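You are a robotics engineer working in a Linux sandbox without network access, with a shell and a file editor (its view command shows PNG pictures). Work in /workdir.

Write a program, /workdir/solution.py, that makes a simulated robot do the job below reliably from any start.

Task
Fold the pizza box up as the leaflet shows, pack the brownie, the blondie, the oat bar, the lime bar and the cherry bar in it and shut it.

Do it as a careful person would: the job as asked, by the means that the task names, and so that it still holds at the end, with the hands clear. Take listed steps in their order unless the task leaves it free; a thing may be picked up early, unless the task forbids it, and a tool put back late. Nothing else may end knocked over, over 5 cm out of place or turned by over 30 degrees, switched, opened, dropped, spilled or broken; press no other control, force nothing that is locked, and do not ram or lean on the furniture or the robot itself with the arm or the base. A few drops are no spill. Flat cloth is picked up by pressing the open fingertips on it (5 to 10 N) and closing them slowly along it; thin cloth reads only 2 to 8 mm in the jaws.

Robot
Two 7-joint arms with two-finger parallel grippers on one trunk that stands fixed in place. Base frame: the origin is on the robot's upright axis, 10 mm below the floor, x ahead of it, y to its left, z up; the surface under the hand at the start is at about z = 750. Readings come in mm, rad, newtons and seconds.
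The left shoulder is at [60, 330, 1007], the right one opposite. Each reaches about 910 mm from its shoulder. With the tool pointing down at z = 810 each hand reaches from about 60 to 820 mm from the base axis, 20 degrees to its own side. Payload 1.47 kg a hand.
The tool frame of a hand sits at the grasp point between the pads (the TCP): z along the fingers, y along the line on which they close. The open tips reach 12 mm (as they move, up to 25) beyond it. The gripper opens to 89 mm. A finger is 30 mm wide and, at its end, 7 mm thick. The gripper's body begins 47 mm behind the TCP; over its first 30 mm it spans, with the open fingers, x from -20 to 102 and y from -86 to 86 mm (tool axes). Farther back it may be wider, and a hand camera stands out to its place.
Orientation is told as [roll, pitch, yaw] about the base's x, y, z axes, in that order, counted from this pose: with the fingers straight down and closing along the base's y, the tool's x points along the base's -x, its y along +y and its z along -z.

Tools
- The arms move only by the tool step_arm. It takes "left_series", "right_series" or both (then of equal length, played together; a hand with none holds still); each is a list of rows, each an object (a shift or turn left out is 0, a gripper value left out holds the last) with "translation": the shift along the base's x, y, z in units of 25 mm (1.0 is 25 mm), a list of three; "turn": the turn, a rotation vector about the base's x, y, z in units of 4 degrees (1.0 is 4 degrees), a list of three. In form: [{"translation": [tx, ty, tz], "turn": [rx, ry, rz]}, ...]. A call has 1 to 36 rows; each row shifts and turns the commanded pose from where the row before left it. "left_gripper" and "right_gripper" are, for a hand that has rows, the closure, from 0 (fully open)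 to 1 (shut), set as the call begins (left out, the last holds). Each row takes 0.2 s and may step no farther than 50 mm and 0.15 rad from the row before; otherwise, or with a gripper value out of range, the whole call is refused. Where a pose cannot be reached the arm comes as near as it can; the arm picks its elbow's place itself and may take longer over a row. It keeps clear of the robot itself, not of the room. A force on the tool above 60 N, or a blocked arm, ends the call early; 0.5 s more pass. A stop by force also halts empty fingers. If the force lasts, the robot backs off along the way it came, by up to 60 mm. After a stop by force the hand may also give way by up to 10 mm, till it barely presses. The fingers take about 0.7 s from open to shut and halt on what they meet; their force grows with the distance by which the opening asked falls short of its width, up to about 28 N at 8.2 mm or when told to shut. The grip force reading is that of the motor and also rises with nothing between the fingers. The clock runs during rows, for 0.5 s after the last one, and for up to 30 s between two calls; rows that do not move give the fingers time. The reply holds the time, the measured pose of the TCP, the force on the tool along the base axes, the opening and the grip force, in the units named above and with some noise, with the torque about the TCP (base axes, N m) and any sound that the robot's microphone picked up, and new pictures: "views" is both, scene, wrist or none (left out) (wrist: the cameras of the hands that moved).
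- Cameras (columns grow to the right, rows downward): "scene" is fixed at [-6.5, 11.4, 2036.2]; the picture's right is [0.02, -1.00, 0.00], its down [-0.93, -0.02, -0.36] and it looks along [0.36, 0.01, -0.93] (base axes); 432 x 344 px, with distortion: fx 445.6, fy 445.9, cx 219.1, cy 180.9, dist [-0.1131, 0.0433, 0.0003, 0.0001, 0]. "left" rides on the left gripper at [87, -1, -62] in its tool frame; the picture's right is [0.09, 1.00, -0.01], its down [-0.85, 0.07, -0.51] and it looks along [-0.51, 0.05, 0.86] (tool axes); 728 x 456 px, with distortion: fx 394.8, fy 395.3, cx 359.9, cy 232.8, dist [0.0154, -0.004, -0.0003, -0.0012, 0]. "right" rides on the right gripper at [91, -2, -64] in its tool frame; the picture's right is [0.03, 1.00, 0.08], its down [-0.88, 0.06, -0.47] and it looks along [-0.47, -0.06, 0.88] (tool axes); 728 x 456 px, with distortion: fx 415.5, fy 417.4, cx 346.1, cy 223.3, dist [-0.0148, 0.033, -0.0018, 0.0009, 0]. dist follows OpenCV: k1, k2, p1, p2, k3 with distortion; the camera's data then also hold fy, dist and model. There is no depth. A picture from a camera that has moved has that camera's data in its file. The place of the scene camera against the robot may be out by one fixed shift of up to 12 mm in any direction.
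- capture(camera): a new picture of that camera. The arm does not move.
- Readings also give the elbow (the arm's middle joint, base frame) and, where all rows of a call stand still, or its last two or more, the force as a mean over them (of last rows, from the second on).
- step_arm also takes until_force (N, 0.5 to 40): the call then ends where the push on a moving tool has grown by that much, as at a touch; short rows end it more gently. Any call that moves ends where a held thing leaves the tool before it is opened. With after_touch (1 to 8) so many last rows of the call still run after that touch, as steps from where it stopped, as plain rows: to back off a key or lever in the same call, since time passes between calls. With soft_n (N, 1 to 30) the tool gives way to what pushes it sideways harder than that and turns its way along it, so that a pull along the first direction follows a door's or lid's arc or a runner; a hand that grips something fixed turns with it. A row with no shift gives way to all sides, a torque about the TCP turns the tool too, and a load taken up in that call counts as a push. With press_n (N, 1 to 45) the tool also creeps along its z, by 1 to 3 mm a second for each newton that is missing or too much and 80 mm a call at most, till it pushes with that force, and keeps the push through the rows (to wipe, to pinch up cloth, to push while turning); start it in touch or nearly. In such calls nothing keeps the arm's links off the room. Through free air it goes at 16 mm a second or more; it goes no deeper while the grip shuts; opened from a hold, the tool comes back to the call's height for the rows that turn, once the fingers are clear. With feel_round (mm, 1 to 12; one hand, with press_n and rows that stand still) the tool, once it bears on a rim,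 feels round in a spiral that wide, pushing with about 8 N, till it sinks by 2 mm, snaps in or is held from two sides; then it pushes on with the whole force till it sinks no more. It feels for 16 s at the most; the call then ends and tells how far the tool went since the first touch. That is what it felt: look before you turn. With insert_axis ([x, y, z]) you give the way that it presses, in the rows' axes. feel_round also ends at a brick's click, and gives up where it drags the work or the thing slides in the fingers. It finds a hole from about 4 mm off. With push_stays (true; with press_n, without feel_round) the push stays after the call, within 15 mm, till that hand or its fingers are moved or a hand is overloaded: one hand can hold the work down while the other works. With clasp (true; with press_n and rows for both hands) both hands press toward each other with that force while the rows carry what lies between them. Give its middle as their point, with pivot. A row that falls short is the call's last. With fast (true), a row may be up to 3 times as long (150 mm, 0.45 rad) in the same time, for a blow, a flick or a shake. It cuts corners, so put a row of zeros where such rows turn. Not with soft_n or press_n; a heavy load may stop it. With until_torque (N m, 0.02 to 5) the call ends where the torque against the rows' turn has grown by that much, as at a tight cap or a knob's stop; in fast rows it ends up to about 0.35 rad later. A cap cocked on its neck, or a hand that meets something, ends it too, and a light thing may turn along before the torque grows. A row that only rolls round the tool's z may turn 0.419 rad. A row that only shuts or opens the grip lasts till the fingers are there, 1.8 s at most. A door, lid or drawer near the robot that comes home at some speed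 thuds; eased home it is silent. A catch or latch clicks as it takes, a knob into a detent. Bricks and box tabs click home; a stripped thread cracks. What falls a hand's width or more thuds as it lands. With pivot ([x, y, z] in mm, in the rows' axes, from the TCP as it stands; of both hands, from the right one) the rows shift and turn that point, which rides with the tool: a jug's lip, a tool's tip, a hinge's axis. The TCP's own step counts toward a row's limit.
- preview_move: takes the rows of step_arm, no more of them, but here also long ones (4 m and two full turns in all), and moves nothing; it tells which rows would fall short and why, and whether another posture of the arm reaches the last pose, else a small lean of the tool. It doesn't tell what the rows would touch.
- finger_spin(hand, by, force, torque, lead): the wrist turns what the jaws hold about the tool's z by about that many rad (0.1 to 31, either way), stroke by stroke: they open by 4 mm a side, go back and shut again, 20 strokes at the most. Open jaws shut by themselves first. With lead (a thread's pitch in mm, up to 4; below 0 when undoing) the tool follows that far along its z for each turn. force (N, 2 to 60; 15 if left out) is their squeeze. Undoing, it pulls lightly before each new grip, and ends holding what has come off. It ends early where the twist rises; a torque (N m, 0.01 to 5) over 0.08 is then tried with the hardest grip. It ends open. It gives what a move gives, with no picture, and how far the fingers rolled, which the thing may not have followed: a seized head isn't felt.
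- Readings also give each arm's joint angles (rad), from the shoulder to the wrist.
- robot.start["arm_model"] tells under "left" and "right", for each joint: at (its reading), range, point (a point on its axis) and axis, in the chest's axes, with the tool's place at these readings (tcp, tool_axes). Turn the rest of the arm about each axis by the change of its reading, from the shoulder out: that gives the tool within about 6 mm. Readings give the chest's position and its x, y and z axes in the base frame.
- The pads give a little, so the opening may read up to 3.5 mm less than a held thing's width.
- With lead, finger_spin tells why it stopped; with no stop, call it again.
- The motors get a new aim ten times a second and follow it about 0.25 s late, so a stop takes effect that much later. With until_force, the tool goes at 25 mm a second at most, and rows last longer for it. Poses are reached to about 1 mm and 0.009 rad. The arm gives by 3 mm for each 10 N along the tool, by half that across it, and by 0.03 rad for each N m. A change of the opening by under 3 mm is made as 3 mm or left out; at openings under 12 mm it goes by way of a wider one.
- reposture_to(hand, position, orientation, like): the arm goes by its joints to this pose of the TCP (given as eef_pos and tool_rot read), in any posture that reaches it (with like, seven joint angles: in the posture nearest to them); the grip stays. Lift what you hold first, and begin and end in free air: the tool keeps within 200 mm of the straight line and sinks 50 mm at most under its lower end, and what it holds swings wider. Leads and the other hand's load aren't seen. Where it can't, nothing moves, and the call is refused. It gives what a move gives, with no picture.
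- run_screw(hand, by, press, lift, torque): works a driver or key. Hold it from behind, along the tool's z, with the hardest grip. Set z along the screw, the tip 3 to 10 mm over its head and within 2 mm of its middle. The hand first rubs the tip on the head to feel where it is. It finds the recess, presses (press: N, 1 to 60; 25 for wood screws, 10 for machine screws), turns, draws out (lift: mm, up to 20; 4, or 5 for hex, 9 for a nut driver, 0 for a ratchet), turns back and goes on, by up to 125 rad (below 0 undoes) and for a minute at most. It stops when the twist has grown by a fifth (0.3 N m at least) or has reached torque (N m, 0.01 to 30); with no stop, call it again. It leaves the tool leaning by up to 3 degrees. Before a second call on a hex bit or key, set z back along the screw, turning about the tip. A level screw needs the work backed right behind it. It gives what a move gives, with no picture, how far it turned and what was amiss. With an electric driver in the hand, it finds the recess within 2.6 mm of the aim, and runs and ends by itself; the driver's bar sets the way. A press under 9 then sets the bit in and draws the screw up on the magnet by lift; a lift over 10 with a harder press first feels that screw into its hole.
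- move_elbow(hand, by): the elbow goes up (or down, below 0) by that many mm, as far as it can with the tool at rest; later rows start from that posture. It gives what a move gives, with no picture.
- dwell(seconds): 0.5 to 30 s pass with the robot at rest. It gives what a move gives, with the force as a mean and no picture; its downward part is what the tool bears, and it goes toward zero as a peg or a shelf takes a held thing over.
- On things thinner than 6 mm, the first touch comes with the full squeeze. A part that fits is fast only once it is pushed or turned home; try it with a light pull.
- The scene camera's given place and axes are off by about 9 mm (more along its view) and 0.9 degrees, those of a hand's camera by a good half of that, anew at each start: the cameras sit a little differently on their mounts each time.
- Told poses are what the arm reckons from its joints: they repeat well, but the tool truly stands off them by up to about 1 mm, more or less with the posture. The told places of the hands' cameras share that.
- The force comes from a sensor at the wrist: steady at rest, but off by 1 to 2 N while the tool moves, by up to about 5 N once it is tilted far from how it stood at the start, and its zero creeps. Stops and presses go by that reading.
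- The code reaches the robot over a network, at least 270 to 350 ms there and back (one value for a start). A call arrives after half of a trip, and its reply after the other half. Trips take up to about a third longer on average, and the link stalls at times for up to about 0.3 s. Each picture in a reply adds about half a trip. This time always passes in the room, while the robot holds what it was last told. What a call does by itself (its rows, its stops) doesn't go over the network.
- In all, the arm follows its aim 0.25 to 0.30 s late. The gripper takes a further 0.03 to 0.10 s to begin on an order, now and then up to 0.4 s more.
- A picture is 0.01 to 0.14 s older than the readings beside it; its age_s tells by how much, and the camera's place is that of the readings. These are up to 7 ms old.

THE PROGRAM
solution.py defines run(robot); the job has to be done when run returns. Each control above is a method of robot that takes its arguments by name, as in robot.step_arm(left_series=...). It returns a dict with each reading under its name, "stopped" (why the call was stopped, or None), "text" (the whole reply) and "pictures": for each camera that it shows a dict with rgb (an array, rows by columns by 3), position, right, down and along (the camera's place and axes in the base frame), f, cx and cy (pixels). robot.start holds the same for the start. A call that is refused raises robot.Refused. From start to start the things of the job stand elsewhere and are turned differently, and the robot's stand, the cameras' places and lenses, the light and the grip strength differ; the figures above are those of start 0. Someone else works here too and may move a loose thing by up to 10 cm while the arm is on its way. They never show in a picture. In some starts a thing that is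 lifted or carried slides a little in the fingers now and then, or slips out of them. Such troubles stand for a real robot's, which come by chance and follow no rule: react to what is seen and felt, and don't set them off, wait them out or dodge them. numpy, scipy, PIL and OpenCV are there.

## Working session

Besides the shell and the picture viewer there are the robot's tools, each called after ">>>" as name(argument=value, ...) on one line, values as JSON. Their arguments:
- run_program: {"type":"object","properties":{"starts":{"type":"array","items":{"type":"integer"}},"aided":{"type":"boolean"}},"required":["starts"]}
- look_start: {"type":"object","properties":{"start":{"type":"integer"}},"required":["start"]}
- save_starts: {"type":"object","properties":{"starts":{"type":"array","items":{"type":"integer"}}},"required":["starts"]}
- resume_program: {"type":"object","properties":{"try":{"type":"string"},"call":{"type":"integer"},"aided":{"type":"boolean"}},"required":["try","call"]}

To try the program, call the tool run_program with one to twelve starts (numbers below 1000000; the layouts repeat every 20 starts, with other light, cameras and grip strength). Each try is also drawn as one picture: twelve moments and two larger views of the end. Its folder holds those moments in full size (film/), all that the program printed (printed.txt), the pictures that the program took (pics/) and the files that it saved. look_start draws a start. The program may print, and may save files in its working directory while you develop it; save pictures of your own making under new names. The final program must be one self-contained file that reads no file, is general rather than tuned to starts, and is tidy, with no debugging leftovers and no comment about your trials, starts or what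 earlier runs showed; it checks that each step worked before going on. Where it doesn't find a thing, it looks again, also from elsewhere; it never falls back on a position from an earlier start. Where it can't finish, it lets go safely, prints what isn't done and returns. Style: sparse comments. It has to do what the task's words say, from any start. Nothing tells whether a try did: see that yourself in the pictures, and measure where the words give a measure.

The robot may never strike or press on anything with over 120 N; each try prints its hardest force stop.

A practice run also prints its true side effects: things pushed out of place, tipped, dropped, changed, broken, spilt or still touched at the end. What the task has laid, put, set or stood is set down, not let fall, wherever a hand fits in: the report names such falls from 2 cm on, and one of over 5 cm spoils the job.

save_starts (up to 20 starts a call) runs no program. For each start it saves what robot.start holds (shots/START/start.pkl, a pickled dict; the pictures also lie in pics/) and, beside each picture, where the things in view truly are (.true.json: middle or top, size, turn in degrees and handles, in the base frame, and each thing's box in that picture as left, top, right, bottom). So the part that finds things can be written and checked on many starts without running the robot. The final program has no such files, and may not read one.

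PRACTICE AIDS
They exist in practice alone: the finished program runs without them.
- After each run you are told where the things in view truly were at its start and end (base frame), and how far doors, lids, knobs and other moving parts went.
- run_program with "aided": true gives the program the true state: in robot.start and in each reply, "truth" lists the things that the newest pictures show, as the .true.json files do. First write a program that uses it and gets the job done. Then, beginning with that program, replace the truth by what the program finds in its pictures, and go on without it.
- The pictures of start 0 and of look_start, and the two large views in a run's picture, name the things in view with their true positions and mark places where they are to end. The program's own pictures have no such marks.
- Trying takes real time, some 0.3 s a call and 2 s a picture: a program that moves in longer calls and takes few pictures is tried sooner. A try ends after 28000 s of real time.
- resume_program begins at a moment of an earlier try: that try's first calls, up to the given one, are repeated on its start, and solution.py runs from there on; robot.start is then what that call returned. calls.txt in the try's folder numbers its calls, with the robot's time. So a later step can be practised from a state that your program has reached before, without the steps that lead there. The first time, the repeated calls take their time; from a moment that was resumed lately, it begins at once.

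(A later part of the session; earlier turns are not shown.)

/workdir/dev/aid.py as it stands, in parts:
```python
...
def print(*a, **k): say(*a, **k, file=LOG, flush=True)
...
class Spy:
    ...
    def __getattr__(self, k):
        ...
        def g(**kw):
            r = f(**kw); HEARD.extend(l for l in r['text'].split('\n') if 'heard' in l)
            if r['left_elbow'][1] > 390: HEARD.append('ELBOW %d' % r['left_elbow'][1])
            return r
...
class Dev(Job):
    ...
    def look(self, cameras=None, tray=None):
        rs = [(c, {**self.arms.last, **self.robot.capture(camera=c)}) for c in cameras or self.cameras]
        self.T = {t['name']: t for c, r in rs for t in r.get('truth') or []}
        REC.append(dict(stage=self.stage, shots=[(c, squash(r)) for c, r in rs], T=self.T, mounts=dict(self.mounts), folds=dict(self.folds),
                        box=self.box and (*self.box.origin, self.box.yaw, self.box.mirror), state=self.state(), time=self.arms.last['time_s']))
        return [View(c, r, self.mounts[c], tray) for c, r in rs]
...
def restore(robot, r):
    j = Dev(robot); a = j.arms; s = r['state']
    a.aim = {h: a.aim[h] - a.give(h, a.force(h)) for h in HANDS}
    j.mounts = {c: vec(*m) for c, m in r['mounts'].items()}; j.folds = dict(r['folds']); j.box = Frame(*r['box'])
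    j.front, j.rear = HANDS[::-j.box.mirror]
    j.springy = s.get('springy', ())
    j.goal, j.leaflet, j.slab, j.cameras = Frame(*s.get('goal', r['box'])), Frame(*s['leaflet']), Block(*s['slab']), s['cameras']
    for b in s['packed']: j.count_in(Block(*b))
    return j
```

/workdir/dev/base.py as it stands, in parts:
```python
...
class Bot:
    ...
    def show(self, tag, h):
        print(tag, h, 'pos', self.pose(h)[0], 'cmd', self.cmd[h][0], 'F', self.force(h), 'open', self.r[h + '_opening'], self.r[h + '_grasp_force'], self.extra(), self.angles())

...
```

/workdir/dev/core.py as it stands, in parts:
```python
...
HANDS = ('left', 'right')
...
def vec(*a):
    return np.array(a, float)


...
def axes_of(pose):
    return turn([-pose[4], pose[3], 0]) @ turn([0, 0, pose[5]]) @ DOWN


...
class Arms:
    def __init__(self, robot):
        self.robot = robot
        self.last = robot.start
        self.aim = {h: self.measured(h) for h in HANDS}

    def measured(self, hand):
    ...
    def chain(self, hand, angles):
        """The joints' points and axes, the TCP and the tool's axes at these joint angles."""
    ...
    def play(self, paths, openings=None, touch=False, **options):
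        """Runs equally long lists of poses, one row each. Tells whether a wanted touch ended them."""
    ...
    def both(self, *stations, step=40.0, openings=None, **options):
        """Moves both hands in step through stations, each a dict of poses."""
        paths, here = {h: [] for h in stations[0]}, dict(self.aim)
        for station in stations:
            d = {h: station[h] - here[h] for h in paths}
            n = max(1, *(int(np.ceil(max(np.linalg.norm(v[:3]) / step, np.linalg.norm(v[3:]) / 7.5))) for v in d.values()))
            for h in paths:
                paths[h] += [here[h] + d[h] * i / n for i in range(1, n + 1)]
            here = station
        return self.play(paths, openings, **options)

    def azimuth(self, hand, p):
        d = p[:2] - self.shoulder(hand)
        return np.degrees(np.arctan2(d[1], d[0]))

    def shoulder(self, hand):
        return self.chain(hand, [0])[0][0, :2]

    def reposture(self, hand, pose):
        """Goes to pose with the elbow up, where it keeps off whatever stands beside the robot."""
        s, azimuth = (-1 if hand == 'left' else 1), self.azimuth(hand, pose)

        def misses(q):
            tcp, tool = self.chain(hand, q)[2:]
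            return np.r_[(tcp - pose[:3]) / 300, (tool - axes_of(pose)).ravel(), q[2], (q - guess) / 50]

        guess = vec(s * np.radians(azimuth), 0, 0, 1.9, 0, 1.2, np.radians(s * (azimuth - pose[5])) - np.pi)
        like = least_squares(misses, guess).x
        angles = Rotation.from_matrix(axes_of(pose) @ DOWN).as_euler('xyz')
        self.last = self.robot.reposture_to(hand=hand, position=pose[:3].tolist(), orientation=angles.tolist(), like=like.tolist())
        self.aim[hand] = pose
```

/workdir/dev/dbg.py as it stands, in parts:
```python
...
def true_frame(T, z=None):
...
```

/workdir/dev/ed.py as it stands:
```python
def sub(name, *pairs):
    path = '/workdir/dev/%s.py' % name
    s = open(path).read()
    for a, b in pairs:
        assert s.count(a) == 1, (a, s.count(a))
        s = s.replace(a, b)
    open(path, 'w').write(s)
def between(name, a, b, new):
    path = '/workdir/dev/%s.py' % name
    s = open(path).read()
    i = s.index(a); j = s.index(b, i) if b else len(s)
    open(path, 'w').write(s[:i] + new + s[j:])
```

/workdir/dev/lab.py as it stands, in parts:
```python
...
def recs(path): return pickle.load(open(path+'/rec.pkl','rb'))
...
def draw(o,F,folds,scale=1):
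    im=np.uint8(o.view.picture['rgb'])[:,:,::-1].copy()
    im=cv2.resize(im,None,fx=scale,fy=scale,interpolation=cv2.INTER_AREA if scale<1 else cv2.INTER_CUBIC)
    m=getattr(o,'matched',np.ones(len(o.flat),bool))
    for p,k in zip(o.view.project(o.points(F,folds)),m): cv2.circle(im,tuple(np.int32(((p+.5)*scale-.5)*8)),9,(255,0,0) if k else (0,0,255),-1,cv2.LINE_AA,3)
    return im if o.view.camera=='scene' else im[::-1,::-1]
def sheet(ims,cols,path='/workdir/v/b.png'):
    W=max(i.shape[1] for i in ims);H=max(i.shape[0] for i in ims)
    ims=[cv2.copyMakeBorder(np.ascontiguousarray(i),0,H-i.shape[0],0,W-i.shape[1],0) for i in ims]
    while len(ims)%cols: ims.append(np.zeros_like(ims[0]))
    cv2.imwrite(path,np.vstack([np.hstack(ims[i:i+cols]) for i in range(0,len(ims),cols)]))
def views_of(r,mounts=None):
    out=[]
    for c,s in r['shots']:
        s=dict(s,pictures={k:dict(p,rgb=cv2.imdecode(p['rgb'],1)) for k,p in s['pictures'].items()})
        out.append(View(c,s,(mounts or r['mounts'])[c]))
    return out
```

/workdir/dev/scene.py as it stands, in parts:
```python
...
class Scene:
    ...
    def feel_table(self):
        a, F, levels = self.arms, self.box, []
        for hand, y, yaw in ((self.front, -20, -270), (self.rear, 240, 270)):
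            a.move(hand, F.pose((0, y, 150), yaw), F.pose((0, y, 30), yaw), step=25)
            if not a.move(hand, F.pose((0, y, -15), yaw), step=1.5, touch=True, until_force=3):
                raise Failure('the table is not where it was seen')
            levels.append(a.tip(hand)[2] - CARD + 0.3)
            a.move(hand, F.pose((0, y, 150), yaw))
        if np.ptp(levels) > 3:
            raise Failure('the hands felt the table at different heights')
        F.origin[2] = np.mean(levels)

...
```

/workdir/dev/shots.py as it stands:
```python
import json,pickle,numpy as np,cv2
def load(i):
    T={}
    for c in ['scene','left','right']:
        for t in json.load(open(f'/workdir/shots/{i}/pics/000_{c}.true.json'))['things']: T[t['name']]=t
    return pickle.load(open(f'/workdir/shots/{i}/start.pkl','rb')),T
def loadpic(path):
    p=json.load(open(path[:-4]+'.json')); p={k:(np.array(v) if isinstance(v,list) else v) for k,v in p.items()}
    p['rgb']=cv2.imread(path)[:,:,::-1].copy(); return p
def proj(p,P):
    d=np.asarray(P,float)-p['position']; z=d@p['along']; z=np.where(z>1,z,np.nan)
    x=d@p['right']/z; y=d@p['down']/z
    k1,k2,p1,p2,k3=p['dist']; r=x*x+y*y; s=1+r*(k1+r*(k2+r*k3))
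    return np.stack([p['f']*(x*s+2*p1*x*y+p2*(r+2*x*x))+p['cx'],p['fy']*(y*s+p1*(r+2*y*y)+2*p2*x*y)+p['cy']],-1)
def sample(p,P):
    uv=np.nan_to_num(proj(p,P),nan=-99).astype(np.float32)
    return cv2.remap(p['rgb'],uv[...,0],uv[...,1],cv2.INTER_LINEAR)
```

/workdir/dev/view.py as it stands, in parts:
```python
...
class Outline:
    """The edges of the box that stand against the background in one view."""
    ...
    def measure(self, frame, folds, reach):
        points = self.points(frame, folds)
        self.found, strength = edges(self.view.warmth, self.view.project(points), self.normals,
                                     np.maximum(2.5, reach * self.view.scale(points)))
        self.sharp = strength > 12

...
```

```bash
cd /workdir; f(){ cut -c1-${1:-230} | sed 's/  */ /g'; }; head -8 runs/102_start2/log.txt | f 420; grep -A2 FAILED runs/102_start12/log.txt | f 420; grep -c ELBOW runs/102_start*/log.txt; cat > /tmp/e.py <<'E'
exec(open('/workdir/dev/lab.py').read())
np.set_printoptions(precision=2)
for s,sel in ((2,range(0,8)),(12,range(20,80))):
    R=recs(f'/workdir/runs/102_start{s}')
    print(s)
    last=None
    for i,r in enumerate(R):
        x=r['shots'][0][1]
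        if i in sel and (last is None or np.abs(np.array(x['left_eef_pos'])-last).max()>70): print(i,r['stage'][:8],np.int32(x['left_eef_pos']),np.int32(x['left_elbow']),np.array(x['left_joint angles'])[:6])
        last=np.array(x['left_eef_pos'])
E
python3 /tmp/e.py | f
```

```text
survey 
 err [ 0.5 -1. 0.6] ('left', 'right', 'scene') slab [699.5 44.3 747.6] [ 76.8 419.3 0. ] 0.57 goal [444. -36. 735.6] 8.0 leaflet 803.4633852473396 8.0
crease_sides 
FAILED Failure('stopped in row 4 (left hand): the arm was blocked (forearm on something outside); the commanded pose is now the measured one') [('make_room', 1027), ('slide_by_ends', 999), ('hover', 890), ('approach', 805)] []
 failed ['ELBOW 402']
crease_sides 1
 L5 t=76 ok 0.98 moved 0.6 err [-0.1 -1.1] 0.1 
FAILED Failure('stopped in row 4 (left hand): the arm was blocked (forearm on something outside); the commanded pose is now the measured one') [('make_room', 1027), ('slide_by_ends', 999), ('hover', 890), ('approach', 805)] []
FAILED Failure('the near wing stands at 56 degrees') [] []
 failed 
fold_wings 1
--
FAILED Failure('stopped in row 22 (left hand): the arm was blocked (forearm on something outside); the commanded pose is now the measured one') [('pack_bar', 1479), ('loose_bars', 1369)] []
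 failed ['ELBOW 423', 'ELBOW 501']
pack_bar 1
--
FAILED Failure('stopped in row 18 (left hand): the arm was blocked (forearm on something outside); the commanded pose is now the measured one') [('shut_lid', 1311), ('approach', 805)] []
 failed ['ELBOW 444']
shut_lid 1
runs/102_start11/log.txt:4
runs/102_start12/log.txt:8
runs/102_start17/log.txt:0
runs/102_start19/log.txt:0
runs/102_start2/log.txt:3
runs/102_start21/log.txt:1
runs/102_start4/log.txt:0
runs/102_start7/log.txt:0
2
0 survey [ 330 169 1100] [ 4 359 1298] [ 0.47 -0.39 -0.01 2.02 0.09 1.7 ]
1 survey [ 425 184 1059] [ 13 334 1301] [ 0.2 -0.33 0.09 2.12 0.17 1.32]
3 survey [424 184 929] [ 39 303 1302] [-0.13 -0.24 0.48 2.38 0.13 0.98]
4 crease_s [283 201 871] [ -50 402 1274] [ 0.56 -0.64 -0.04 2.89 -0.03 0.9 ]
5 crease_s [ 439 60 1100] [ 134 283 1290] [ 0.57 0.12 -0.02 1.49 0.12 1.71]
6 crease_s [283 198 872] [ -50 403 1273] [ 0.57 -0.64 -0.04 2.88 -0.04 0.9 ]
7 crease_s [ 450 279 1099] [ 83 329 1303] [ 0.18 -0.1 -0.07 1.74 0.02 1.71]
12
20 fold_fla [ 392 -136 885] [ 152 218 1267] [0.85 0.33 0.08 1.9 0.1 0.77]
21 fold_fla [ 253 -203 878] [ 162 190 1248] [ 0.79 0.46 0.51 1.75 -0.26 0.99]
24 fold_win [ 440 60 1099] [ 137 286 1291] [0.45 0.13 0.12 1.49 0.1 1.7 ]
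25 fold_win [ 252 -200 878] [ 118 178 1256] [ 1.2 0.4 0.03 1.77 -0.01 0.97]
27 fold_win [379 155 888] [ 35 324 1304] [ 0.28 -0.25 0.22 2.54 0.07 0.85]
28 pack_bar [ 430 207 1070] [ 69 354 1304] [ 0.8 -0.2 -0.46 1.91 -0.04 1.55]
29 pack_bar [583 124 835] [ 212 234 1245] [ 0.65 0.47 -0.3 1.82 0.18 0.87]
30 pack_bar [350 45 831] [ 100 288 1299] [ 0.94 0.02 -0.17 2.46 0.01 0.67]
32 pack_bar [ 432 208 1067] [ 138 465 1259] [ 1.78 -0.61 -1.13 1.88 -0.44 1.67]
33 pack_bar [558 210 833] [ 175 200 1250] [ 1.09 0.5 -0.92 2.02 0.52 0.87]
34 pack_bar [348 97 831] [ 94 334 1302] [ 1.4 -0.12 -0.73 2.58 -0.13 0.66]
36 pack_bar [ 391 155 1031] [ 168 501 1225] [ 1.91 -0.83 -1.03 2.1 -0.61 1.59]
37 pack_bar [ 440 60 1099] [ 135 283 1291] [0.56 0.13 0. 1.49 0.11 1.71]
39 pack_bar [608 36 835] [ 248 217 1209] [ 0.56 0.65 -0.08 1.51 0.06 0.98]
40 pack_bar [354 -9 830] [ 120 259 1289] [ 0.9 0.14 -0.04 2.31 0. 0.69]
42 pack_bar [ 428 211 1071] [ 75 380 1299] [ 1.14 -0.27 -0.75 1.92 -0.11 1.56]
43 pack_bar [ 548 351 1103] [ 126 324 1297] [ 0.57 0.06 -0.64 1.6 0.04 1.5 ]
46 pack_bar [ 428 211 1071] [ 70 365 1301] [ 0.94 -0.22 -0.58 1.92 -0.06 1.56]
47 pack_bar [ 547 351 1102] [ 127 326 1297] [ 0.45 0.06 -0.51 1.59 0.03 1.5 ]
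50 shut_lid [377 153 861] [ 42 355 1303] [ 0.6 -0.27 -0.22 2.7 0.47 0.61]
51 shut_lid [344 194 983] [ -1 444 1275] [ 0.92 -0.61 -0.41 2.5 -0.24 1.22]
52 shut_lid [ 439 60 1099] [ 135 283 1291] [ 0.56 0.12 -0. 1.49 0.11 1.71]
53 shut_lid [296 194 958] [ -71 401 1265] [ 0.5 -0.7 0.02 2.66 0.01 1.18]
```

View /workdir/runs/102_start2/film.png

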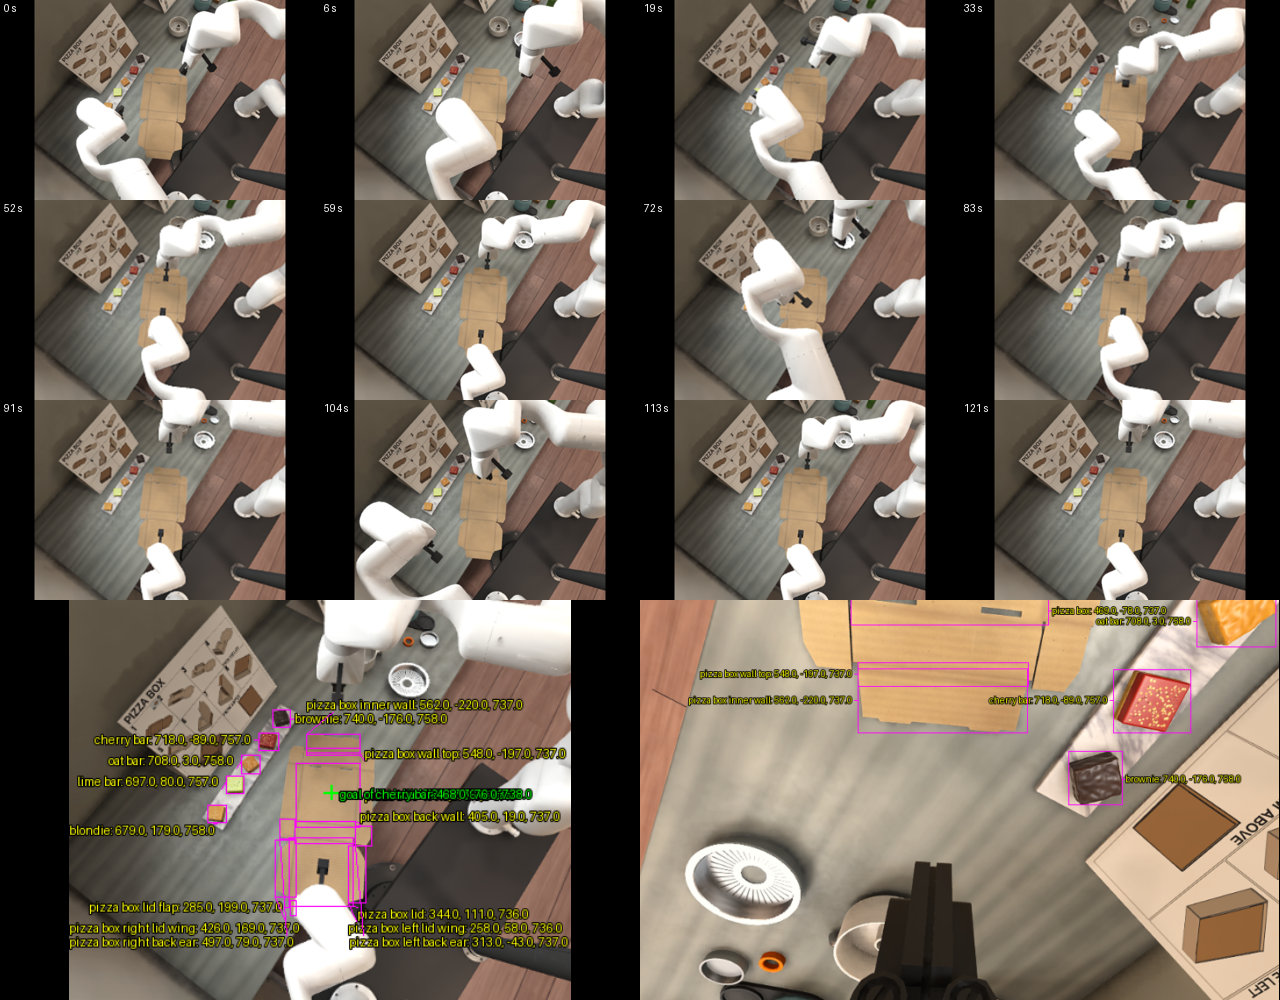

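```bash
cd /workdir && cat > dev/t_elbow.py <<'E'
exec(open('/workdir/dev/lab.py').read())
np.set_printoptions(precision=2)
class R: pass
def sim(a,q,p0,p1,w,W=np.ones(7)):
    n=int(max(np.linalg.norm((p1-p0)[:3])/15,np.linalg.norm((p1-p0)[3:])/5))+1
    for pose in np.linspace(p0,p1,n+1)[1:].tolist()+[p1]:
        pose=np.array(pose)
        pts,ax,tcp,tool=a.chain('left',q)
        J=np.hstack([np.cross(ax,tcp-pts),ax]).T
        e=np.r_[pose[:3]-tcp,Rotation.from_matrix(axes_of(pose)@tool.T).as_rotvec()]
        q=q+W*(np.linalg.pinv(J*W)@e)
    return q,a.chain('left',q)[0][3]
for s,pairs in ((12,[(0,1),(1,2),(2,3),(27,28),(31,32),(41,42),(42,43),(45,46),(46,47)]),(2,[(0,1),(1,2),(2,3)])):
    Rr=recs(f'/workdir/runs/102_start{s}'); rb=R(); rb.start=load(s)[0]; a=Arms(rb)
    for i,j in pairs:
        a.last=Rr[i]['shots'][0][1]; p0=a.measured('left'); q0=np.array(a.last['left_joint angles'])
        a.last=Rr[j]['shots'][0][1]; p1=a.measured('left'); q1=np.array(a.last['left_joint angles'])
        q,e=sim(a,q0,p0,p1,1)
        print(s,i,j,'yaw',int(p0[5]),int(p1[5]),q0[:3],'->',q1[:3],np.int32(a.last['left_elbow']),'model',q[:3],np.int32(e), np.int32(a.chain('left',q1)[0][3]))
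E
python3 dev/t_elbow.py | sed 's/  */ /g'
```

```text
12 0 1 yaw 0 90 [ 0.48 -0.39 -0.01] -> [ 0.27 -0.33 0.23] [ 10 330 1301] model [ 0.26 -0.33 0.24] [ 10 330 1300] [ 11 331 1300]
12 1 2 yaw 90 180 [ 0.27 -0.33 0.23] -> [ 0.11 -0.13 0.54] [ 64 302 1303] model [ 0.09 -0.13 0.55] [ 62 301 1303] [ 63 302 1303]
12 2 3 yaw 180 270 [ 0.11 -0.13 0.54] -> [-0.02 -0.22 0.61] [ 37 299 1302] model [-0.04 -0.22 0.62] [ 37 298 1302] [ 37 299 1302]
12 27 28 yaw 272 0 [ 0.28 -0.25 0.22] -> [ 0.8 -0.2 -0.46] [ 69 354 1304] model [ 0.75 -0.19 -0.41] [ 68 350 1303] [ 68 353 1303]
12 31 32 yaw 273 0 [ 1.02 -0.12 -0.25] -> [ 1.78 -0.61 -1.13] [ 138 465 1259] model [ 1.57 -0.41 -1.05] [ 105 424 1285] [ 137 466 1259]
12 41 42 yaw 272 0 [ 0.88 0.02 -0.03] -> [ 1.14 -0.27 -0.75] [ 75 380 1299] model [ 1.02 -0.24 -0.65] [ 71 371 1301] [ 75 381 1299]
12 42 43 yaw 0 254 [ 1.14 -0.27 -0.75] -> [ 0.57 0.06 -0.64] [ 126 324 1297] model [ 0.69 0.06 -0.76] [ 126 322 1296] [ 125 324 1297]
12 45 46 yaw 254 0 [ 0.57 0.06 -0.64] -> [ 0.94 -0.22 -0.58] [ 70 365 1301] model [ 0.96 -0.23 -0.6 ] [ 70 366 1302] [ 69 364 1302]
12 46 47 yaw 0 254 [ 0.94 -0.22 -0.58] -> [ 0.45 0.06 -0.51] [ 127 326 1297] model [ 0.55 0.06 -0.61] [ 126 324 1296] [ 126 326 1296]
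2 0 1 yaw 0 90 [ 0.47 -0.39 -0.01] -> [ 0.2 -0.33 0.09] [ 13 334 1301] model [ 0.18 -0.33 0.1 ] [ 13 333 1301] [ 13 334 1301]
2 1 2 yaw 90 180 [ 0.2 -0.33 0.09] -> [ 0.04 -0.18 0.4 ] [ 54 309 1303] model [ 0.03 -0.18 0.41] [ 55 309 1303] [ 55 309 1303]
2 2 3 yaw 180 270 [ 0.04 -0.18 0.4 ] -> [-0.13 -0.24 0.48] [ 39 303 1302] model [-0.13 -0.24 0.49] [ 38 301 1302] [ 38 302 1302]
```

```bash
cd /workdir && cat > /tmp/p.py <<'E'
import sys; sys.path.insert(0,'/workdir/dev')
from ed import *
sub('core',
("        self.last = robot.start\n", "        self.last, self.level = robot.start, 750.0\n"),
("""            here = station
        return self.play(paths, openings, **options)
""", """            here = station
        for earliest in (0, 6) * ('left' in paths):
            row = self.elbow_pause([self.aim['left']] + paths['left'], earliest)
            if row is not None:
                if self.play({h: path[:row] for h, path in paths.items()}, openings, **options):
                    return True
                paths = {h: path[row:] for h, path in paths.items()}
                with suppress(self.robot.Refused):
                    self.reposture('left', self.aim['left'])
        return self.play(paths, openings, **options)

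    def elbow_pause(self, path, earliest):
        \"\"\"The row in free air at which the left elbow has to be drawn in, if the path would swing it toward the wall.\"\"\"
        q = vec(*self.last['left_joint angles'])
        free = [row for row, pose in enumerate(path) if pose[2] > self.level + 108 and row >= earliest]
        for i, pose in enumerate(path if free else ()):
            points, axes, tcp, tool = self.chain('left', q)
            miss = np.r_[pose[:3] - tcp, Rotation.from_matrix(axes_of(pose) @ tool.T).as_rotvec()]
            q += miss @ np.linalg.pinv(np.hstack([np.cross(axes, tcp - points), axes]))
            if self.chain('left', q)[0][3, 1] > points[0, 1] + 25:
                return min(free, key=lambda row: abs(row - i))
        return None
"""),
('"""Goes to pose with the elbow up, where it keeps off whatever stands beside the robot."""', '"""Goes to pose with the elbow up, and no farther left than the left shoulder."""'),
("""            tcp, tool = self.chain(hand, q)[2:]
            return np.r_[(tcp - pose[:3]) / 300, (tool - axes_of(pose)).ravel(), q[2], (q - guess) / 50]
""", """            points, _, tcp, tool = self.chain(hand, q)
            out = max(0, points[3, 1] - self.shoulder('left')[1])
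            return np.r_[(tcp - pose[:3]) / 30, 10 * (tool - axes_of(pose)).ravel(), q[2], out / 20, (q - guess) / 50]
"""))
sub('scene', ("F.origin[2] = np.mean(levels)", "F.origin[2] = a.level = np.mean(levels)"))
sub('aid', ("    j.front, j.rear = HANDS[::-j.box.mirror]\n", "    j.front, j.rear = HANDS[::-j.box.mirror]; a.level = j.box.origin[2]\n"), ("r['left_elbow'][1] > 390", "r['left_elbow'][1] > 368"))
E
python3 /tmp/p.py; f(){ cut -c1-${1:-200} | sed 's/  */ /g'; }; sed -n '/^crease_sides/,/^fold_ears/p' runs/102_start21/log.txt | f; sed -n '/^crease_wings/,$p' runs/102_start4/log.txt | f;  for s in 21 17 19 12 7 11; do sed -n '/^crease_wings/,/^raise_back/p' runs/102_start$s/log.txt | grep -A2 "^  pry" | f; done
```

```text
crease_sides 
 L4 t=58 ok 0.85 moved 1.9 err [0.4 2. ] -0.1 
 L5 t=78 ok 0.85 moved 1.5 err [-0.2 1.7] 0.1 
 L6 t=85 ok 0.97 moved 2.2 err [0.1 0.2] 0.1 ns:1 fs:1
 loaded [-148.6 0.6 0.2] F[-38 0 0] [149.8 0.4 0.5] F[38 1 4] ['ELBOW 391']
 pry [-146.9 1.4 16.3] F[0 0 1] [147.9 -1.8 17.4] F[0 0 0] Ls=16 Rs=11 
 released [-154.8 -0.7 9.1] F[0 1 1] [153.7 -0.9 8.5] F[0 0 0] Ls=11 
 L7 t=108 ok 0.96 moved 11.5 err [0.4 0.2] -0.1 Ls=17 ns:18 fs:11
 L8 t=113 ok 0.97 moved 0.2 err [0.6 0.1] -0.0 ns:17 fs:11
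fold_sides 
 L9 t=122 ok 0.96 moved 0.4 err [0.5 0.4] -0.1 ns:18 fs:11
 flat [-65.2 0.4 10.7] F[-6 1 25] [54.3 2.1 4.3] F[ 3 -1 39] Ls=161 Lfe=-79 Lbe=-79 
 flat [-47.9 3.2 4.4] F[ 0 0 30] [63.2 2.3 4.3] F[ 0 3 25] Ls=94 Rs=8 Lfe=-44 Lbe=-44 
 L10 t=188 ok 0.71 moved 9.3 err [ 0.3 -0.1] 0.1 ns:96 fs:9
 L11 t=193 ok 0.71 moved 0.3 err [ 0.4 -0.1] 0.0 ns:96 fs:8
FAILED Failure('the far side stands at 8 degrees') [] []
 failed 
fold_sides 1
 L13 t=215 ok 0.88 moved 0.5 err [0.8 0.1] 0.1 ns:96 fs:17
 L14 t=227 ok 0.65 moved 0.7 err [ 0.3 -0.1] 0.1 ns:96 fs:8
 loaded [-101.8 1.1 0.4] F[-38 -1 3] [149. 0.9 0.8] F[38 1 4] Ls=111 
 pry [-102.7 1.8 3.4] F[0 0 0] [148.5 -0.7 16.6] F[0 0 0] Ls=94 Rs=42 
 released [-108.8 0.3 7.2] F[0 0 0] [154.3 1.1 8.6] F[0 0 0] 
 L15 t=251 ok 0.42 moved 16.6 err [0.5 0.2] 0.0 ns:95 fs:120
 flat [-65.6 -0. 12. ] F[-5 1 26] [50. 0.8 4.2] F[ 0 1 39] Ls=161 Lfe=-79 Lbe=-79 
 flat [-51.6 2.2 4.4] F[-1 -3 47] [67.3 -0.8 11.3] F[ 6 -1 30] Ls=96 Rs=162 Lfe=-45 Rfe=-79 Lbe=-45 Rbe=-79 
 L16 t=318 ok 0.71 moved 6.1 err [0.2 0.3] 0.0 Rs=94 Rfe=-44 Rbe=-44 ns:96 fs:94
fold_ears 
crease_wings 
 L16 t=471 ok 0.74 moved 3.5 err [ 1.6 -0.3] 0.3 nw:-3 fw:-4
 loaded [-137.4 238.7 -1.5] F[-34 0 0] [136.7 240.5 0.3] F[34 2 6] 
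 pry [-134.1 241.4 14.2] F[0 0 0] [137.2 239.4 12.4] F[0 0 1] Lw=5 Rw=5 
 released [-142.1 239.5 8.2] F[0 0 0] [141.5 239.9 7.7] F[0 0 0] 
 L17 t=497 ok 0.76 moved 25.0 err [0.9 0.4] -0.2 nw:1 fw:5
 L18 t=502 ok 0.79 moved 1.7 err [ 0.8 -0.1] 0.0 nw:3 fw:2
FAILED Failure('the near wing stands at 3 degrees') [('crease_wings', 1197)] []
 failed 
crease_wings 1
 L20 t=526 ok 0.79 moved 3.0 err [ 0.4 -0.8] -0.4 b:3 l:-3
 L21 t=541 ok 0.69 moved 3.4 err [ 1.7 -0.3] 0.1 
 L22 t=554 ok 0.75 moved 1.4 err [2.1 0.1] -0.0 
 L23 t=570 ok 0.71 moved 1.4 err [ 2. -0.5] 0.3 nw:0 fw:1
 loaded [-136.9 240.9 -0. ] F[-35 -1 2] [136.4 240.3 0.6] F[35 1 4] Lw=7 
 pry [-133.7 242.4 14.1] F[0 0 0] [137. 239.6 13. ] F[0 0 0] Lw=58 Rw=7 
 released [-141.5 240.8 8.5] F[ 0 -1 0] [142. 240.1 8.4] F[0 0 0] 
 L24 t=596 ok 0.61 moved 16.2 err [ 1.6 -0.1] -0.1 nw:193 fw:5
FAILED Failure('the near wing stands at 193 degrees') [('crease_wings', 1197)] []
 failed 
crease_wings 2
 L26 t=624 ok 0.75 moved 3.2 err [-0.5 0.2] -0.4 b:-0 l:1
 L27 t=640 ok 0.56 moved 4.5 err [ 1.3 -1.5] 0.1 
 L28 t=655 ok 0.60 moved 2.7 err [ 1.6 -1.3] 0.1 
 L29 t=673 ok 0.61 moved 1.1 err [ 1.2 -0.6] -0.0 nw:220 fw:5
 loaded [-67.1 233.5 5.4] F[0 0 1] [122.6 238.4 2.1] F[ 6 2 23] Lw=15 Rw=-0 
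 pry [-96.3 241. 5.2] F[0 0 0] [136.7 239.9 13.4] F[0 0 0] Lw=20 Rw=5 
 released [-103.6 239.4 8.4] F[ 0 -1 0] [142.1 240.4 8.4] F[0 0 0] 
 L30 t=704 ok 0.77 moved 24.1 err [-1.4 -1.2] -0.5 nw:18 fw:1
 L31 t=709 ok 0.68 moved 4.1 err [ 1. -1.4] -0.0 nw:17 fw:2
FAILED Failure('the far wing stands at 2 degrees') [('crease_wings', 1197)] []
 failed 
 pry [-134.1 242.6 12.3] F[0 1 0] [137.2 238.3 12.9] F[-1 0 0] Lw=18 Rw=17 
 released [-142.1 241.5 8. ] F[0 0 0] [142.6 239.2 8.2] F[-1 0 0] 
 L26 t=652 ok 0.90 moved 3.8 err [-0.4 0.6] -0.2 nw:19 fw:17
 pry [-133.9 241.4 13.7] F[0 0 0] [136.7 239.1 13.4] F[0 1 0] Lw=20 Rw=16 
 released [-141.6 240. 8.1] F[0 0 0] [142. 240.3 8.8] F[0 1 0] 
 L17 t=515 ok 0.82 moved 5.1 err [-0.8 1.5] -0.2 nw:20 fw:14
 pry [-133.6 242.2 15.1] F[1 0 0] [137. 239.4 13.4] F[0 0 0] Lw=20 Rw=16 
 released [-141.9 240.3 9.1] F[0 0 0] [142.1 239.5 8.9] F[0 0 0] 
 L17 t=493 ok 0.78 moved 3.5 err [ 1.2 -0.1] 0.2 nw:19 fw:14
 pry [-133.7 241.9 13.4] F[0 0 0] [136.9 239.6 12.2] F[0 0 0] Lw=16 Rw=14 
 released [-141.5 240.1 8. ] F[0 0 1] [142.3 239.4 7.9] F[0 0 0] 
 L17 t=492 ok 0.74 moved 5.0 err [ 1.8 -0.4] -0.0 nw:11 fw:16
 pry [-133.8 241.2 14.6] F[0 0 0] [136.5 240.6 11.8] F[0 0 0] Lw=22 Rw=14 
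 released [-142.5 240.4 8.7] F[0 0 0] [142. 241.1 7.5] F[0 1 0] 
 L17 t=496 ok 0.81 moved 7.7 err [1.3 0.1] 0.1 nw:22 fw:13
 pry [-134.2 242.2 13.4] F[-1 0 0] [136.5 240.2 12. ] F[ 1 -1 0] Lw=17 Rw=16 
 released [-141.1 240.5 7.4] F[0 0 0] [142.1 241.2 8.6] F[ 0 0 -1] Lw=14 
 L17 t=506 ok 0.86 moved 3.3 err [0.7 0.6] 0.0 nw:15 fw:15
```

```bash
cd /workdir && cat > dev/show.py <<'E'
# usage: show.py run:look[:cams] ... draws the outline at the TRUE folds (red = no edge there)
exec(open('/workdir/dev/lab.py').read())
def true_folds(r,mirror):
    T=r['T']; f=dict(r['folds'])
    m={'front':'front wall','top':'wall top','inner':'inner wall','back':'back wall','lid':'lid','flap':'lid flap'}
    for at,lr in zip(('near','far'),('left','right')[::mirror]):
        m.update({at+' side':lr+' side',at+' front ear':lr+' front ear',at+' back ear':lr+' back ear',at+' wing':lr+' lid wing'})
    for k,v in m.items():
        if 'pizza box '+v in T: f[k]=T['pizza box '+v]['now']
    return f
if __name__=='__main__':
    ims=[]
    for a in sys.argv[1:]:
        run,i,*c=a.split(':'); r=recs('/workdir/runs/'+run)[int(i)]; G=true_frame(r['T'],r['box'][2]); f=true_folds(r,G.mirror)
        print(a,{k:round(v) for k,v in f.items() if abs(v-r['folds'][k])>3})
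        for v in views_of(r):
            if v.camera[0] in (c[0] if c else 'lr'):
                o=Outline(v,G,f); o.measure(G,f,3.0); o.matched=o.sharp; ims.append(draw(o,G,f,0.8 if v.camera!='scene' else 1.06))
    sheet(ims,2)
E
python3 dev/show.py 102_start4:24 102_start21:15
```

```text
102_start4:24 {'near back ear': 99, 'near wing': 58, 'far wing': 7}
102_start21:15 {'far side': 42, 'far front ear': 0, 'far back ear': 0}
```

View /workdir/v/b.png

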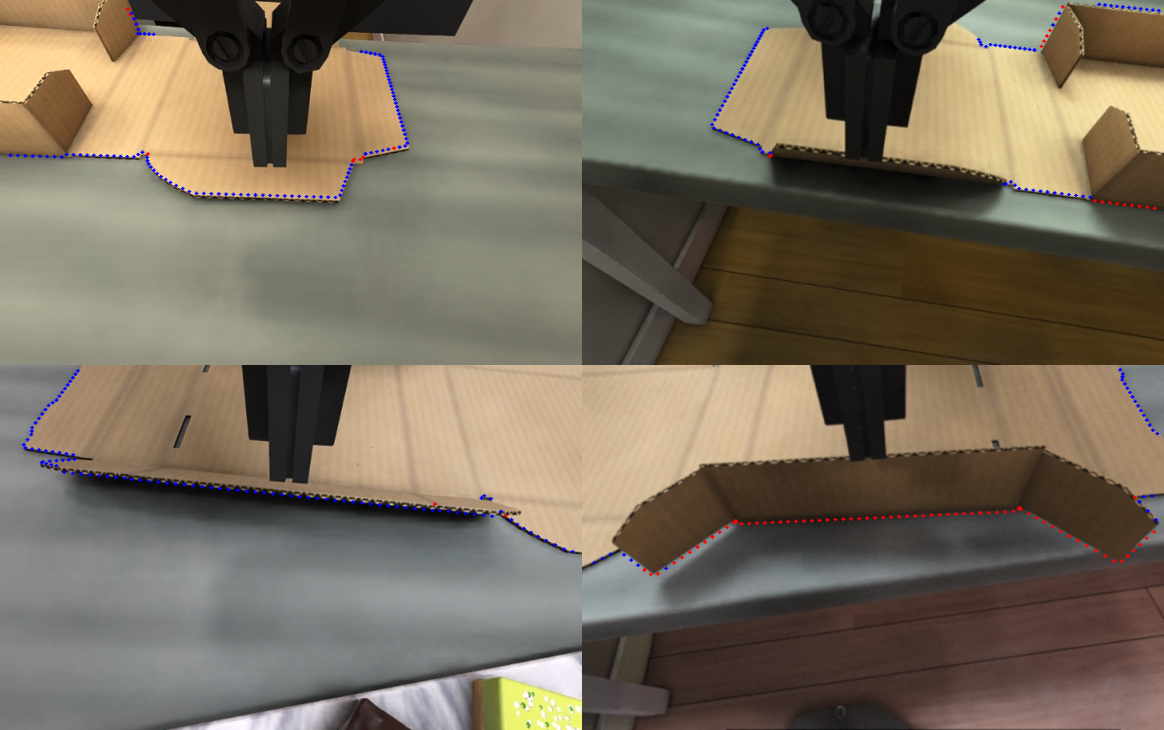

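```bash
cd /workdir && wc -l dev/*.py && cat dev/core.py
```

```text
    99 dev/aid.py
    92 dev/bars.py
    88 dev/base.py
   207 dev/core.py
    40 dev/dbg.py
    12 dev/ed.py
    46 dev/exp.py
    23 dev/fitk.py
   498 dev/fold.py
     6 dev/joints.py
    30 dev/lab.py
    31 dev/main.py
    75 dev/model.py
    17 dev/mont.py
   150 dev/old_fold.py
   363 dev/old_fold2.py
   389 dev/old_fold3.py
   392 dev/old_fold4.py
   439 dev/old_fold5.py
   132 dev/old_pack.py
   180 dev/old_pack2.py
   141 dev/old_scene.py
   191 dev/pack.py
     6 dev/rect.py
   139 dev/scene.py
   130 dev/see.py
    17 dev/shots.py
    19 dev/show.py
    62 dev/spot.py
     7 dev/st.py
    16 dev/t_acc.py
    17 dev/t_ear.py
    19 dev/t_elbow.py
    24 dev/t_g2.py
    38 dev/t_gauge.py
    12 dev/t_place.py
   130 dev/view.py
  4277 total
from contextlib import suppress
from functools import lru_cache
from itertools import product

import cv2
import numpy as np
from scipy.optimize import least_squares
from scipy.spatial.transform import Rotation

HANDS = ('left', 'right')
DOWN = np.diag([-1.0, 1.0, -1.0])
FULL_OPEN = 88.8
JOINT_GIVE = np.array([0.56, 0.95, 1.57, 1.41, 0.75, 1.03, 1.0]) * 1e-6  # rad per N mm


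def vec(*a):
    return np.array(a, float)


def sind(a):
    return np.sin(np.radians(a))


def cosd(a):
    return np.cos(np.radians(a))


def turn(v):
    """Rotation matrix of a rotation vector in degrees."""
    return cv2.Rodrigues(np.radians(np.asarray(v, float)))[0]


def wrap(a, period=360.0):
    return (a + period / 2) % period - period / 2


# A pose is [x, y, z, lean_x, lean_y, yaw]: the TCP, where the tool's top leans to, and its unwrapped yaw.
def axes_of(pose):
    return turn([-pose[4], pose[3], 0]) @ turn([0, 0, pose[5]]) @ DOWN


def tip_reach(opening):
    return np.sqrt(55.0 ** 2 - (opening / 2 - 8.9) ** 2) - 30.1


class Failure(Exception):
    pass


class Frame:
    """Table frame at a thing; with mirror -1 its y axis is flipped."""

    def __init__(self, x, y, z, yaw, mirror=1):
        self.origin, self.yaw, self.mirror = vec(x, y, z), yaw, mirror
        self.axes = turn([0, 0, yaw]) @ np.diag([1.0, mirror, 1.0])

    def world(self, p):
        return np.asarray(p, float) @ self.axes.T + self.origin

    def local(self, p):
        return (np.asarray(p, float) - self.origin) @ self.axes

    def pose(self, p, yaw=0.0, lean=(0, 0), off=(0, 0), opening=0.0):
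        """Pose that puts a fingertip point at p; off is that point's offset, in this frame, for an upright tool."""
        lean = self.axes[:2, :2] @ lean
        arm = turn([-lean[1], lean[0], 0]) @ self.axes @ vec(*off, -tip_reach(opening))
        return vec(*(self.world(p) - arm), *lean, self.yaw + self.mirror * yaw)


class Arms:
    def __init__(self, robot):
        self.robot = robot
        self.last, self.level = robot.start, 750.0
        self.aim = {h: self.measured(h) for h in HANDS}

    def measured(self, hand):
        m = Rotation.from_euler('xyz', self.last[hand + '_tool_rot']).as_matrix()
        up = m[:, 2]
        lean = up[:2] / max(np.hypot(*up[:2]), 1e-9) * np.degrees(np.arctan2(np.hypot(*up[:2]), up[2]))
        flat = turn([lean[1], -lean[0], 0]) @ m
        middle = 140 if hand == 'left' else -140
        yaw = middle + wrap(np.degrees(np.arctan2(flat[1, 0], flat[0, 0])) - middle)
        return vec(*self.last[hand + '_eef_pos'], *lean, yaw)

    def force(self, hand):
        return vec(*self.last[hand + '_wrist_force'])

    def opening(self, hand):
        return self.last[hand + '_opening']

    def tip(self, hand):
        pose = self.measured(hand)
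        return pose[:3] + axes_of(pose)[:, 2] * tip_reach(self.opening(hand))

    def chain(self, hand, angles):
        """The joints' points and axes, the TCP and the tool's axes at these joint angles."""
        model = self.robot.start['arm_model'][hand]
        spin, shift, points, axes = np.eye(3), vec(*self.robot.start['chest position']), [], []
        for point, axis, at, now in zip(model['point'], model['axis'], model['at'], angles):
            points.append(spin @ point + shift)
            axes.append(spin @ axis)
            joint = turn(axes[-1] * np.degrees(now - at))
            spin, shift = joint @ spin, joint @ (shift - points[-1]) + points[-1]
        return np.array(points), np.array(axes), spin @ model['tcp'] + shift, spin @ np.transpose(model['tool_axes'])

    def give(self, hand, force):
        """How far a force on the fingertips moves the hand off its aim, as a pose difference."""
        points, axes, tcp, _ = self.chain(hand, self.last[hand + '_joint angles'])
        jacobian = np.hstack([np.cross(axes, tcp - points), axes]).T
        load = np.r_[force, np.cross(axes_of(self.aim[hand])[:, 2] * 22, force)]
        d = jacobian @ (JOINT_GIVE * (load @ jacobian)) + load * vec(0.18, 0.18, 0.24, 3e-5, 3e-5, 3e-5)
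        return vec(*d[:3], *np.degrees([d[4], -d[3], d[5]]))

    def play(self, paths, openings=None, touch=False, **options):
        """Runs equally long lists of poses, one row each. Tells whether a wanted touch ended them."""
        count = len(next(iter(paths.values())))
        for first in range(0, count, 36):
            args = dict(options)
            for hand, path in paths.items():
                rows = []
                for pose in path[first:first + 36]:
                    spin = Rotation.from_matrix(axes_of(pose) @ axes_of(self.aim[hand]).T).as_rotvec(degrees=True)
                    rows.append({'translation': ((pose[:3] - self.aim[hand][:3]) / 25).tolist(),
                                 'turn': (spin / 4).tolist()})
                    self.aim[hand] = pose
                args[hand + '_series'] = rows
                if openings and openings.get(hand) is not None:
                    args[hand + '_gripper'] = float(np.clip(1 - openings[hand] / FULL_OPEN, 0, 1))
            self.last = self.robot.step_arm(**args)
            short = [h for h in paths if h + ' hand out of reach' in self.last['text']]
            self.aim.update({h: self.measured(h) for h in (HANDS if self.last['stopped'] else short)})
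            if touch and self.last['stopped']:
                return True
            if self.last['stopped'] or short:
                raise Failure(self.last['stopped'] or 'a pose is out of reach')
        return False

    def move(self, hand, *poses, opening=None, **options):
        return self.both(*[{hand: pose} for pose in poses], openings={hand: opening}, **options)

    def grip(self, hand, opening):
        if self.move(hand, self.aim[hand], opening=opening, touch=True):
            self.move(hand, self.aim[hand], opening=opening)
        return self.last[hand + '_grasp_force']

    def bear(self, hand, force):
        """Corrects the aim of a hand that presses down, so that it does so with this force."""
        here = self.measured(hand)
        lag = here - self.aim[hand] + self.give(hand, vec(0, 0, force - self.force(hand)[2]))
        self.move(hand, here - lag * 33 / max(33, np.linalg.norm(lag[:3])), step=5)

    def settle(self, *hands):
        """Takes the free hands' small offsets from their aims out of the moves that follow."""
        self.aim.update({hand: self.measured(hand) for hand in hands})

    def both(self, *stations, step=40.0, openings=None, **options):
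        """Moves both hands in step through stations, each a dict of poses."""
        paths, here = {h: [] for h in stations[0]}, dict(self.aim)
        for station in stations:
            d = {h: station[h] - here[h] for h in paths}
            n = max(1, *(int(np.ceil(max(np.linalg.norm(v[:3]) / step, np.linalg.norm(v[3:]) / 7.5))) for v in d.values()))
            for h in paths:
                paths[h] += [here[h] + d[h] * i / n for i in range(1, n + 1)]
            here = station
        for earliest in (0, 6) * ('left' in paths):
            row = self.elbow_pause([self.aim['left']] + paths['left'], earliest)
            if row is not None:
                if self.play({h: path[:row] for h, path in paths.items()}, openings, **options):
                    return True
                paths = {h: path[row:] for h, path in paths.items()}
                with suppress(self.robot.Refused):
                    self.reposture('left', self.aim['left'])
        return self.play(paths, openings, **options)

    def elbow_pause(self, path, earliest):
        """The row in free air at which the left elbow has to be drawn in, if the path would swing it toward the wall."""
        q = vec(*self.last['left_joint angles'])
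        free = [row for row, pose in enumerate(path) if pose[2] > self.level + 108 and row >= earliest]
        for i, pose in enumerate(path if free else ()):
            points, axes, tcp, tool = self.chain('left', q)
            miss = np.r_[pose[:3] - tcp, Rotation.from_matrix(axes_of(pose) @ tool.T).as_rotvec()]
            q += miss @ np.linalg.pinv(np.hstack([np.cross(axes, tcp - points), axes]))
            if self.chain('left', q)[0][3, 1] > points[0, 1] + 25:
                return min(free, key=lambda row: abs(row - i))
        return None

    def azimuth(self, hand, p):
        d = p[:2] - self.shoulder(hand)
        return np.degrees(np.arctan2(d[1], d[0]))

    def shoulder(self, hand):
        return self.chain(hand, [0])[0][0, :2]

    def reposture(self, hand, pose):
        """Goes to pose with the elbow up, and no farther left than the left shoulder."""
        s, azimuth = (-1 if hand == 'left' else 1), self.azimuth(hand, pose)

        def misses(q):
            points, _, tcp, tool = self.chain(hand, q)
            out = max(0, points[3, 1] - self.shoulder('left')[1])
            return np.r_[(tcp - pose[:3]) / 30, 10 * (tool - axes_of(pose)).ravel(), q[2], out / 20, (q - guess) / 50]

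        guess = vec(s * np.radians(azimuth), 0, 0, 1.9, 0, 1.2, np.radians(s * (azimuth - pose[5])) - np.pi)
        like = least_squares(misses, guess).x
        angles = Rotation.from_matrix(axes_of(pose) @ DOWN).as_euler('xyz')
        self.last = self.robot.reposture_to(hand=hand, position=pose[:3].tolist(), orientation=angles.tolist(), like=like.tolist())
        self.aim[hand] = pose
```

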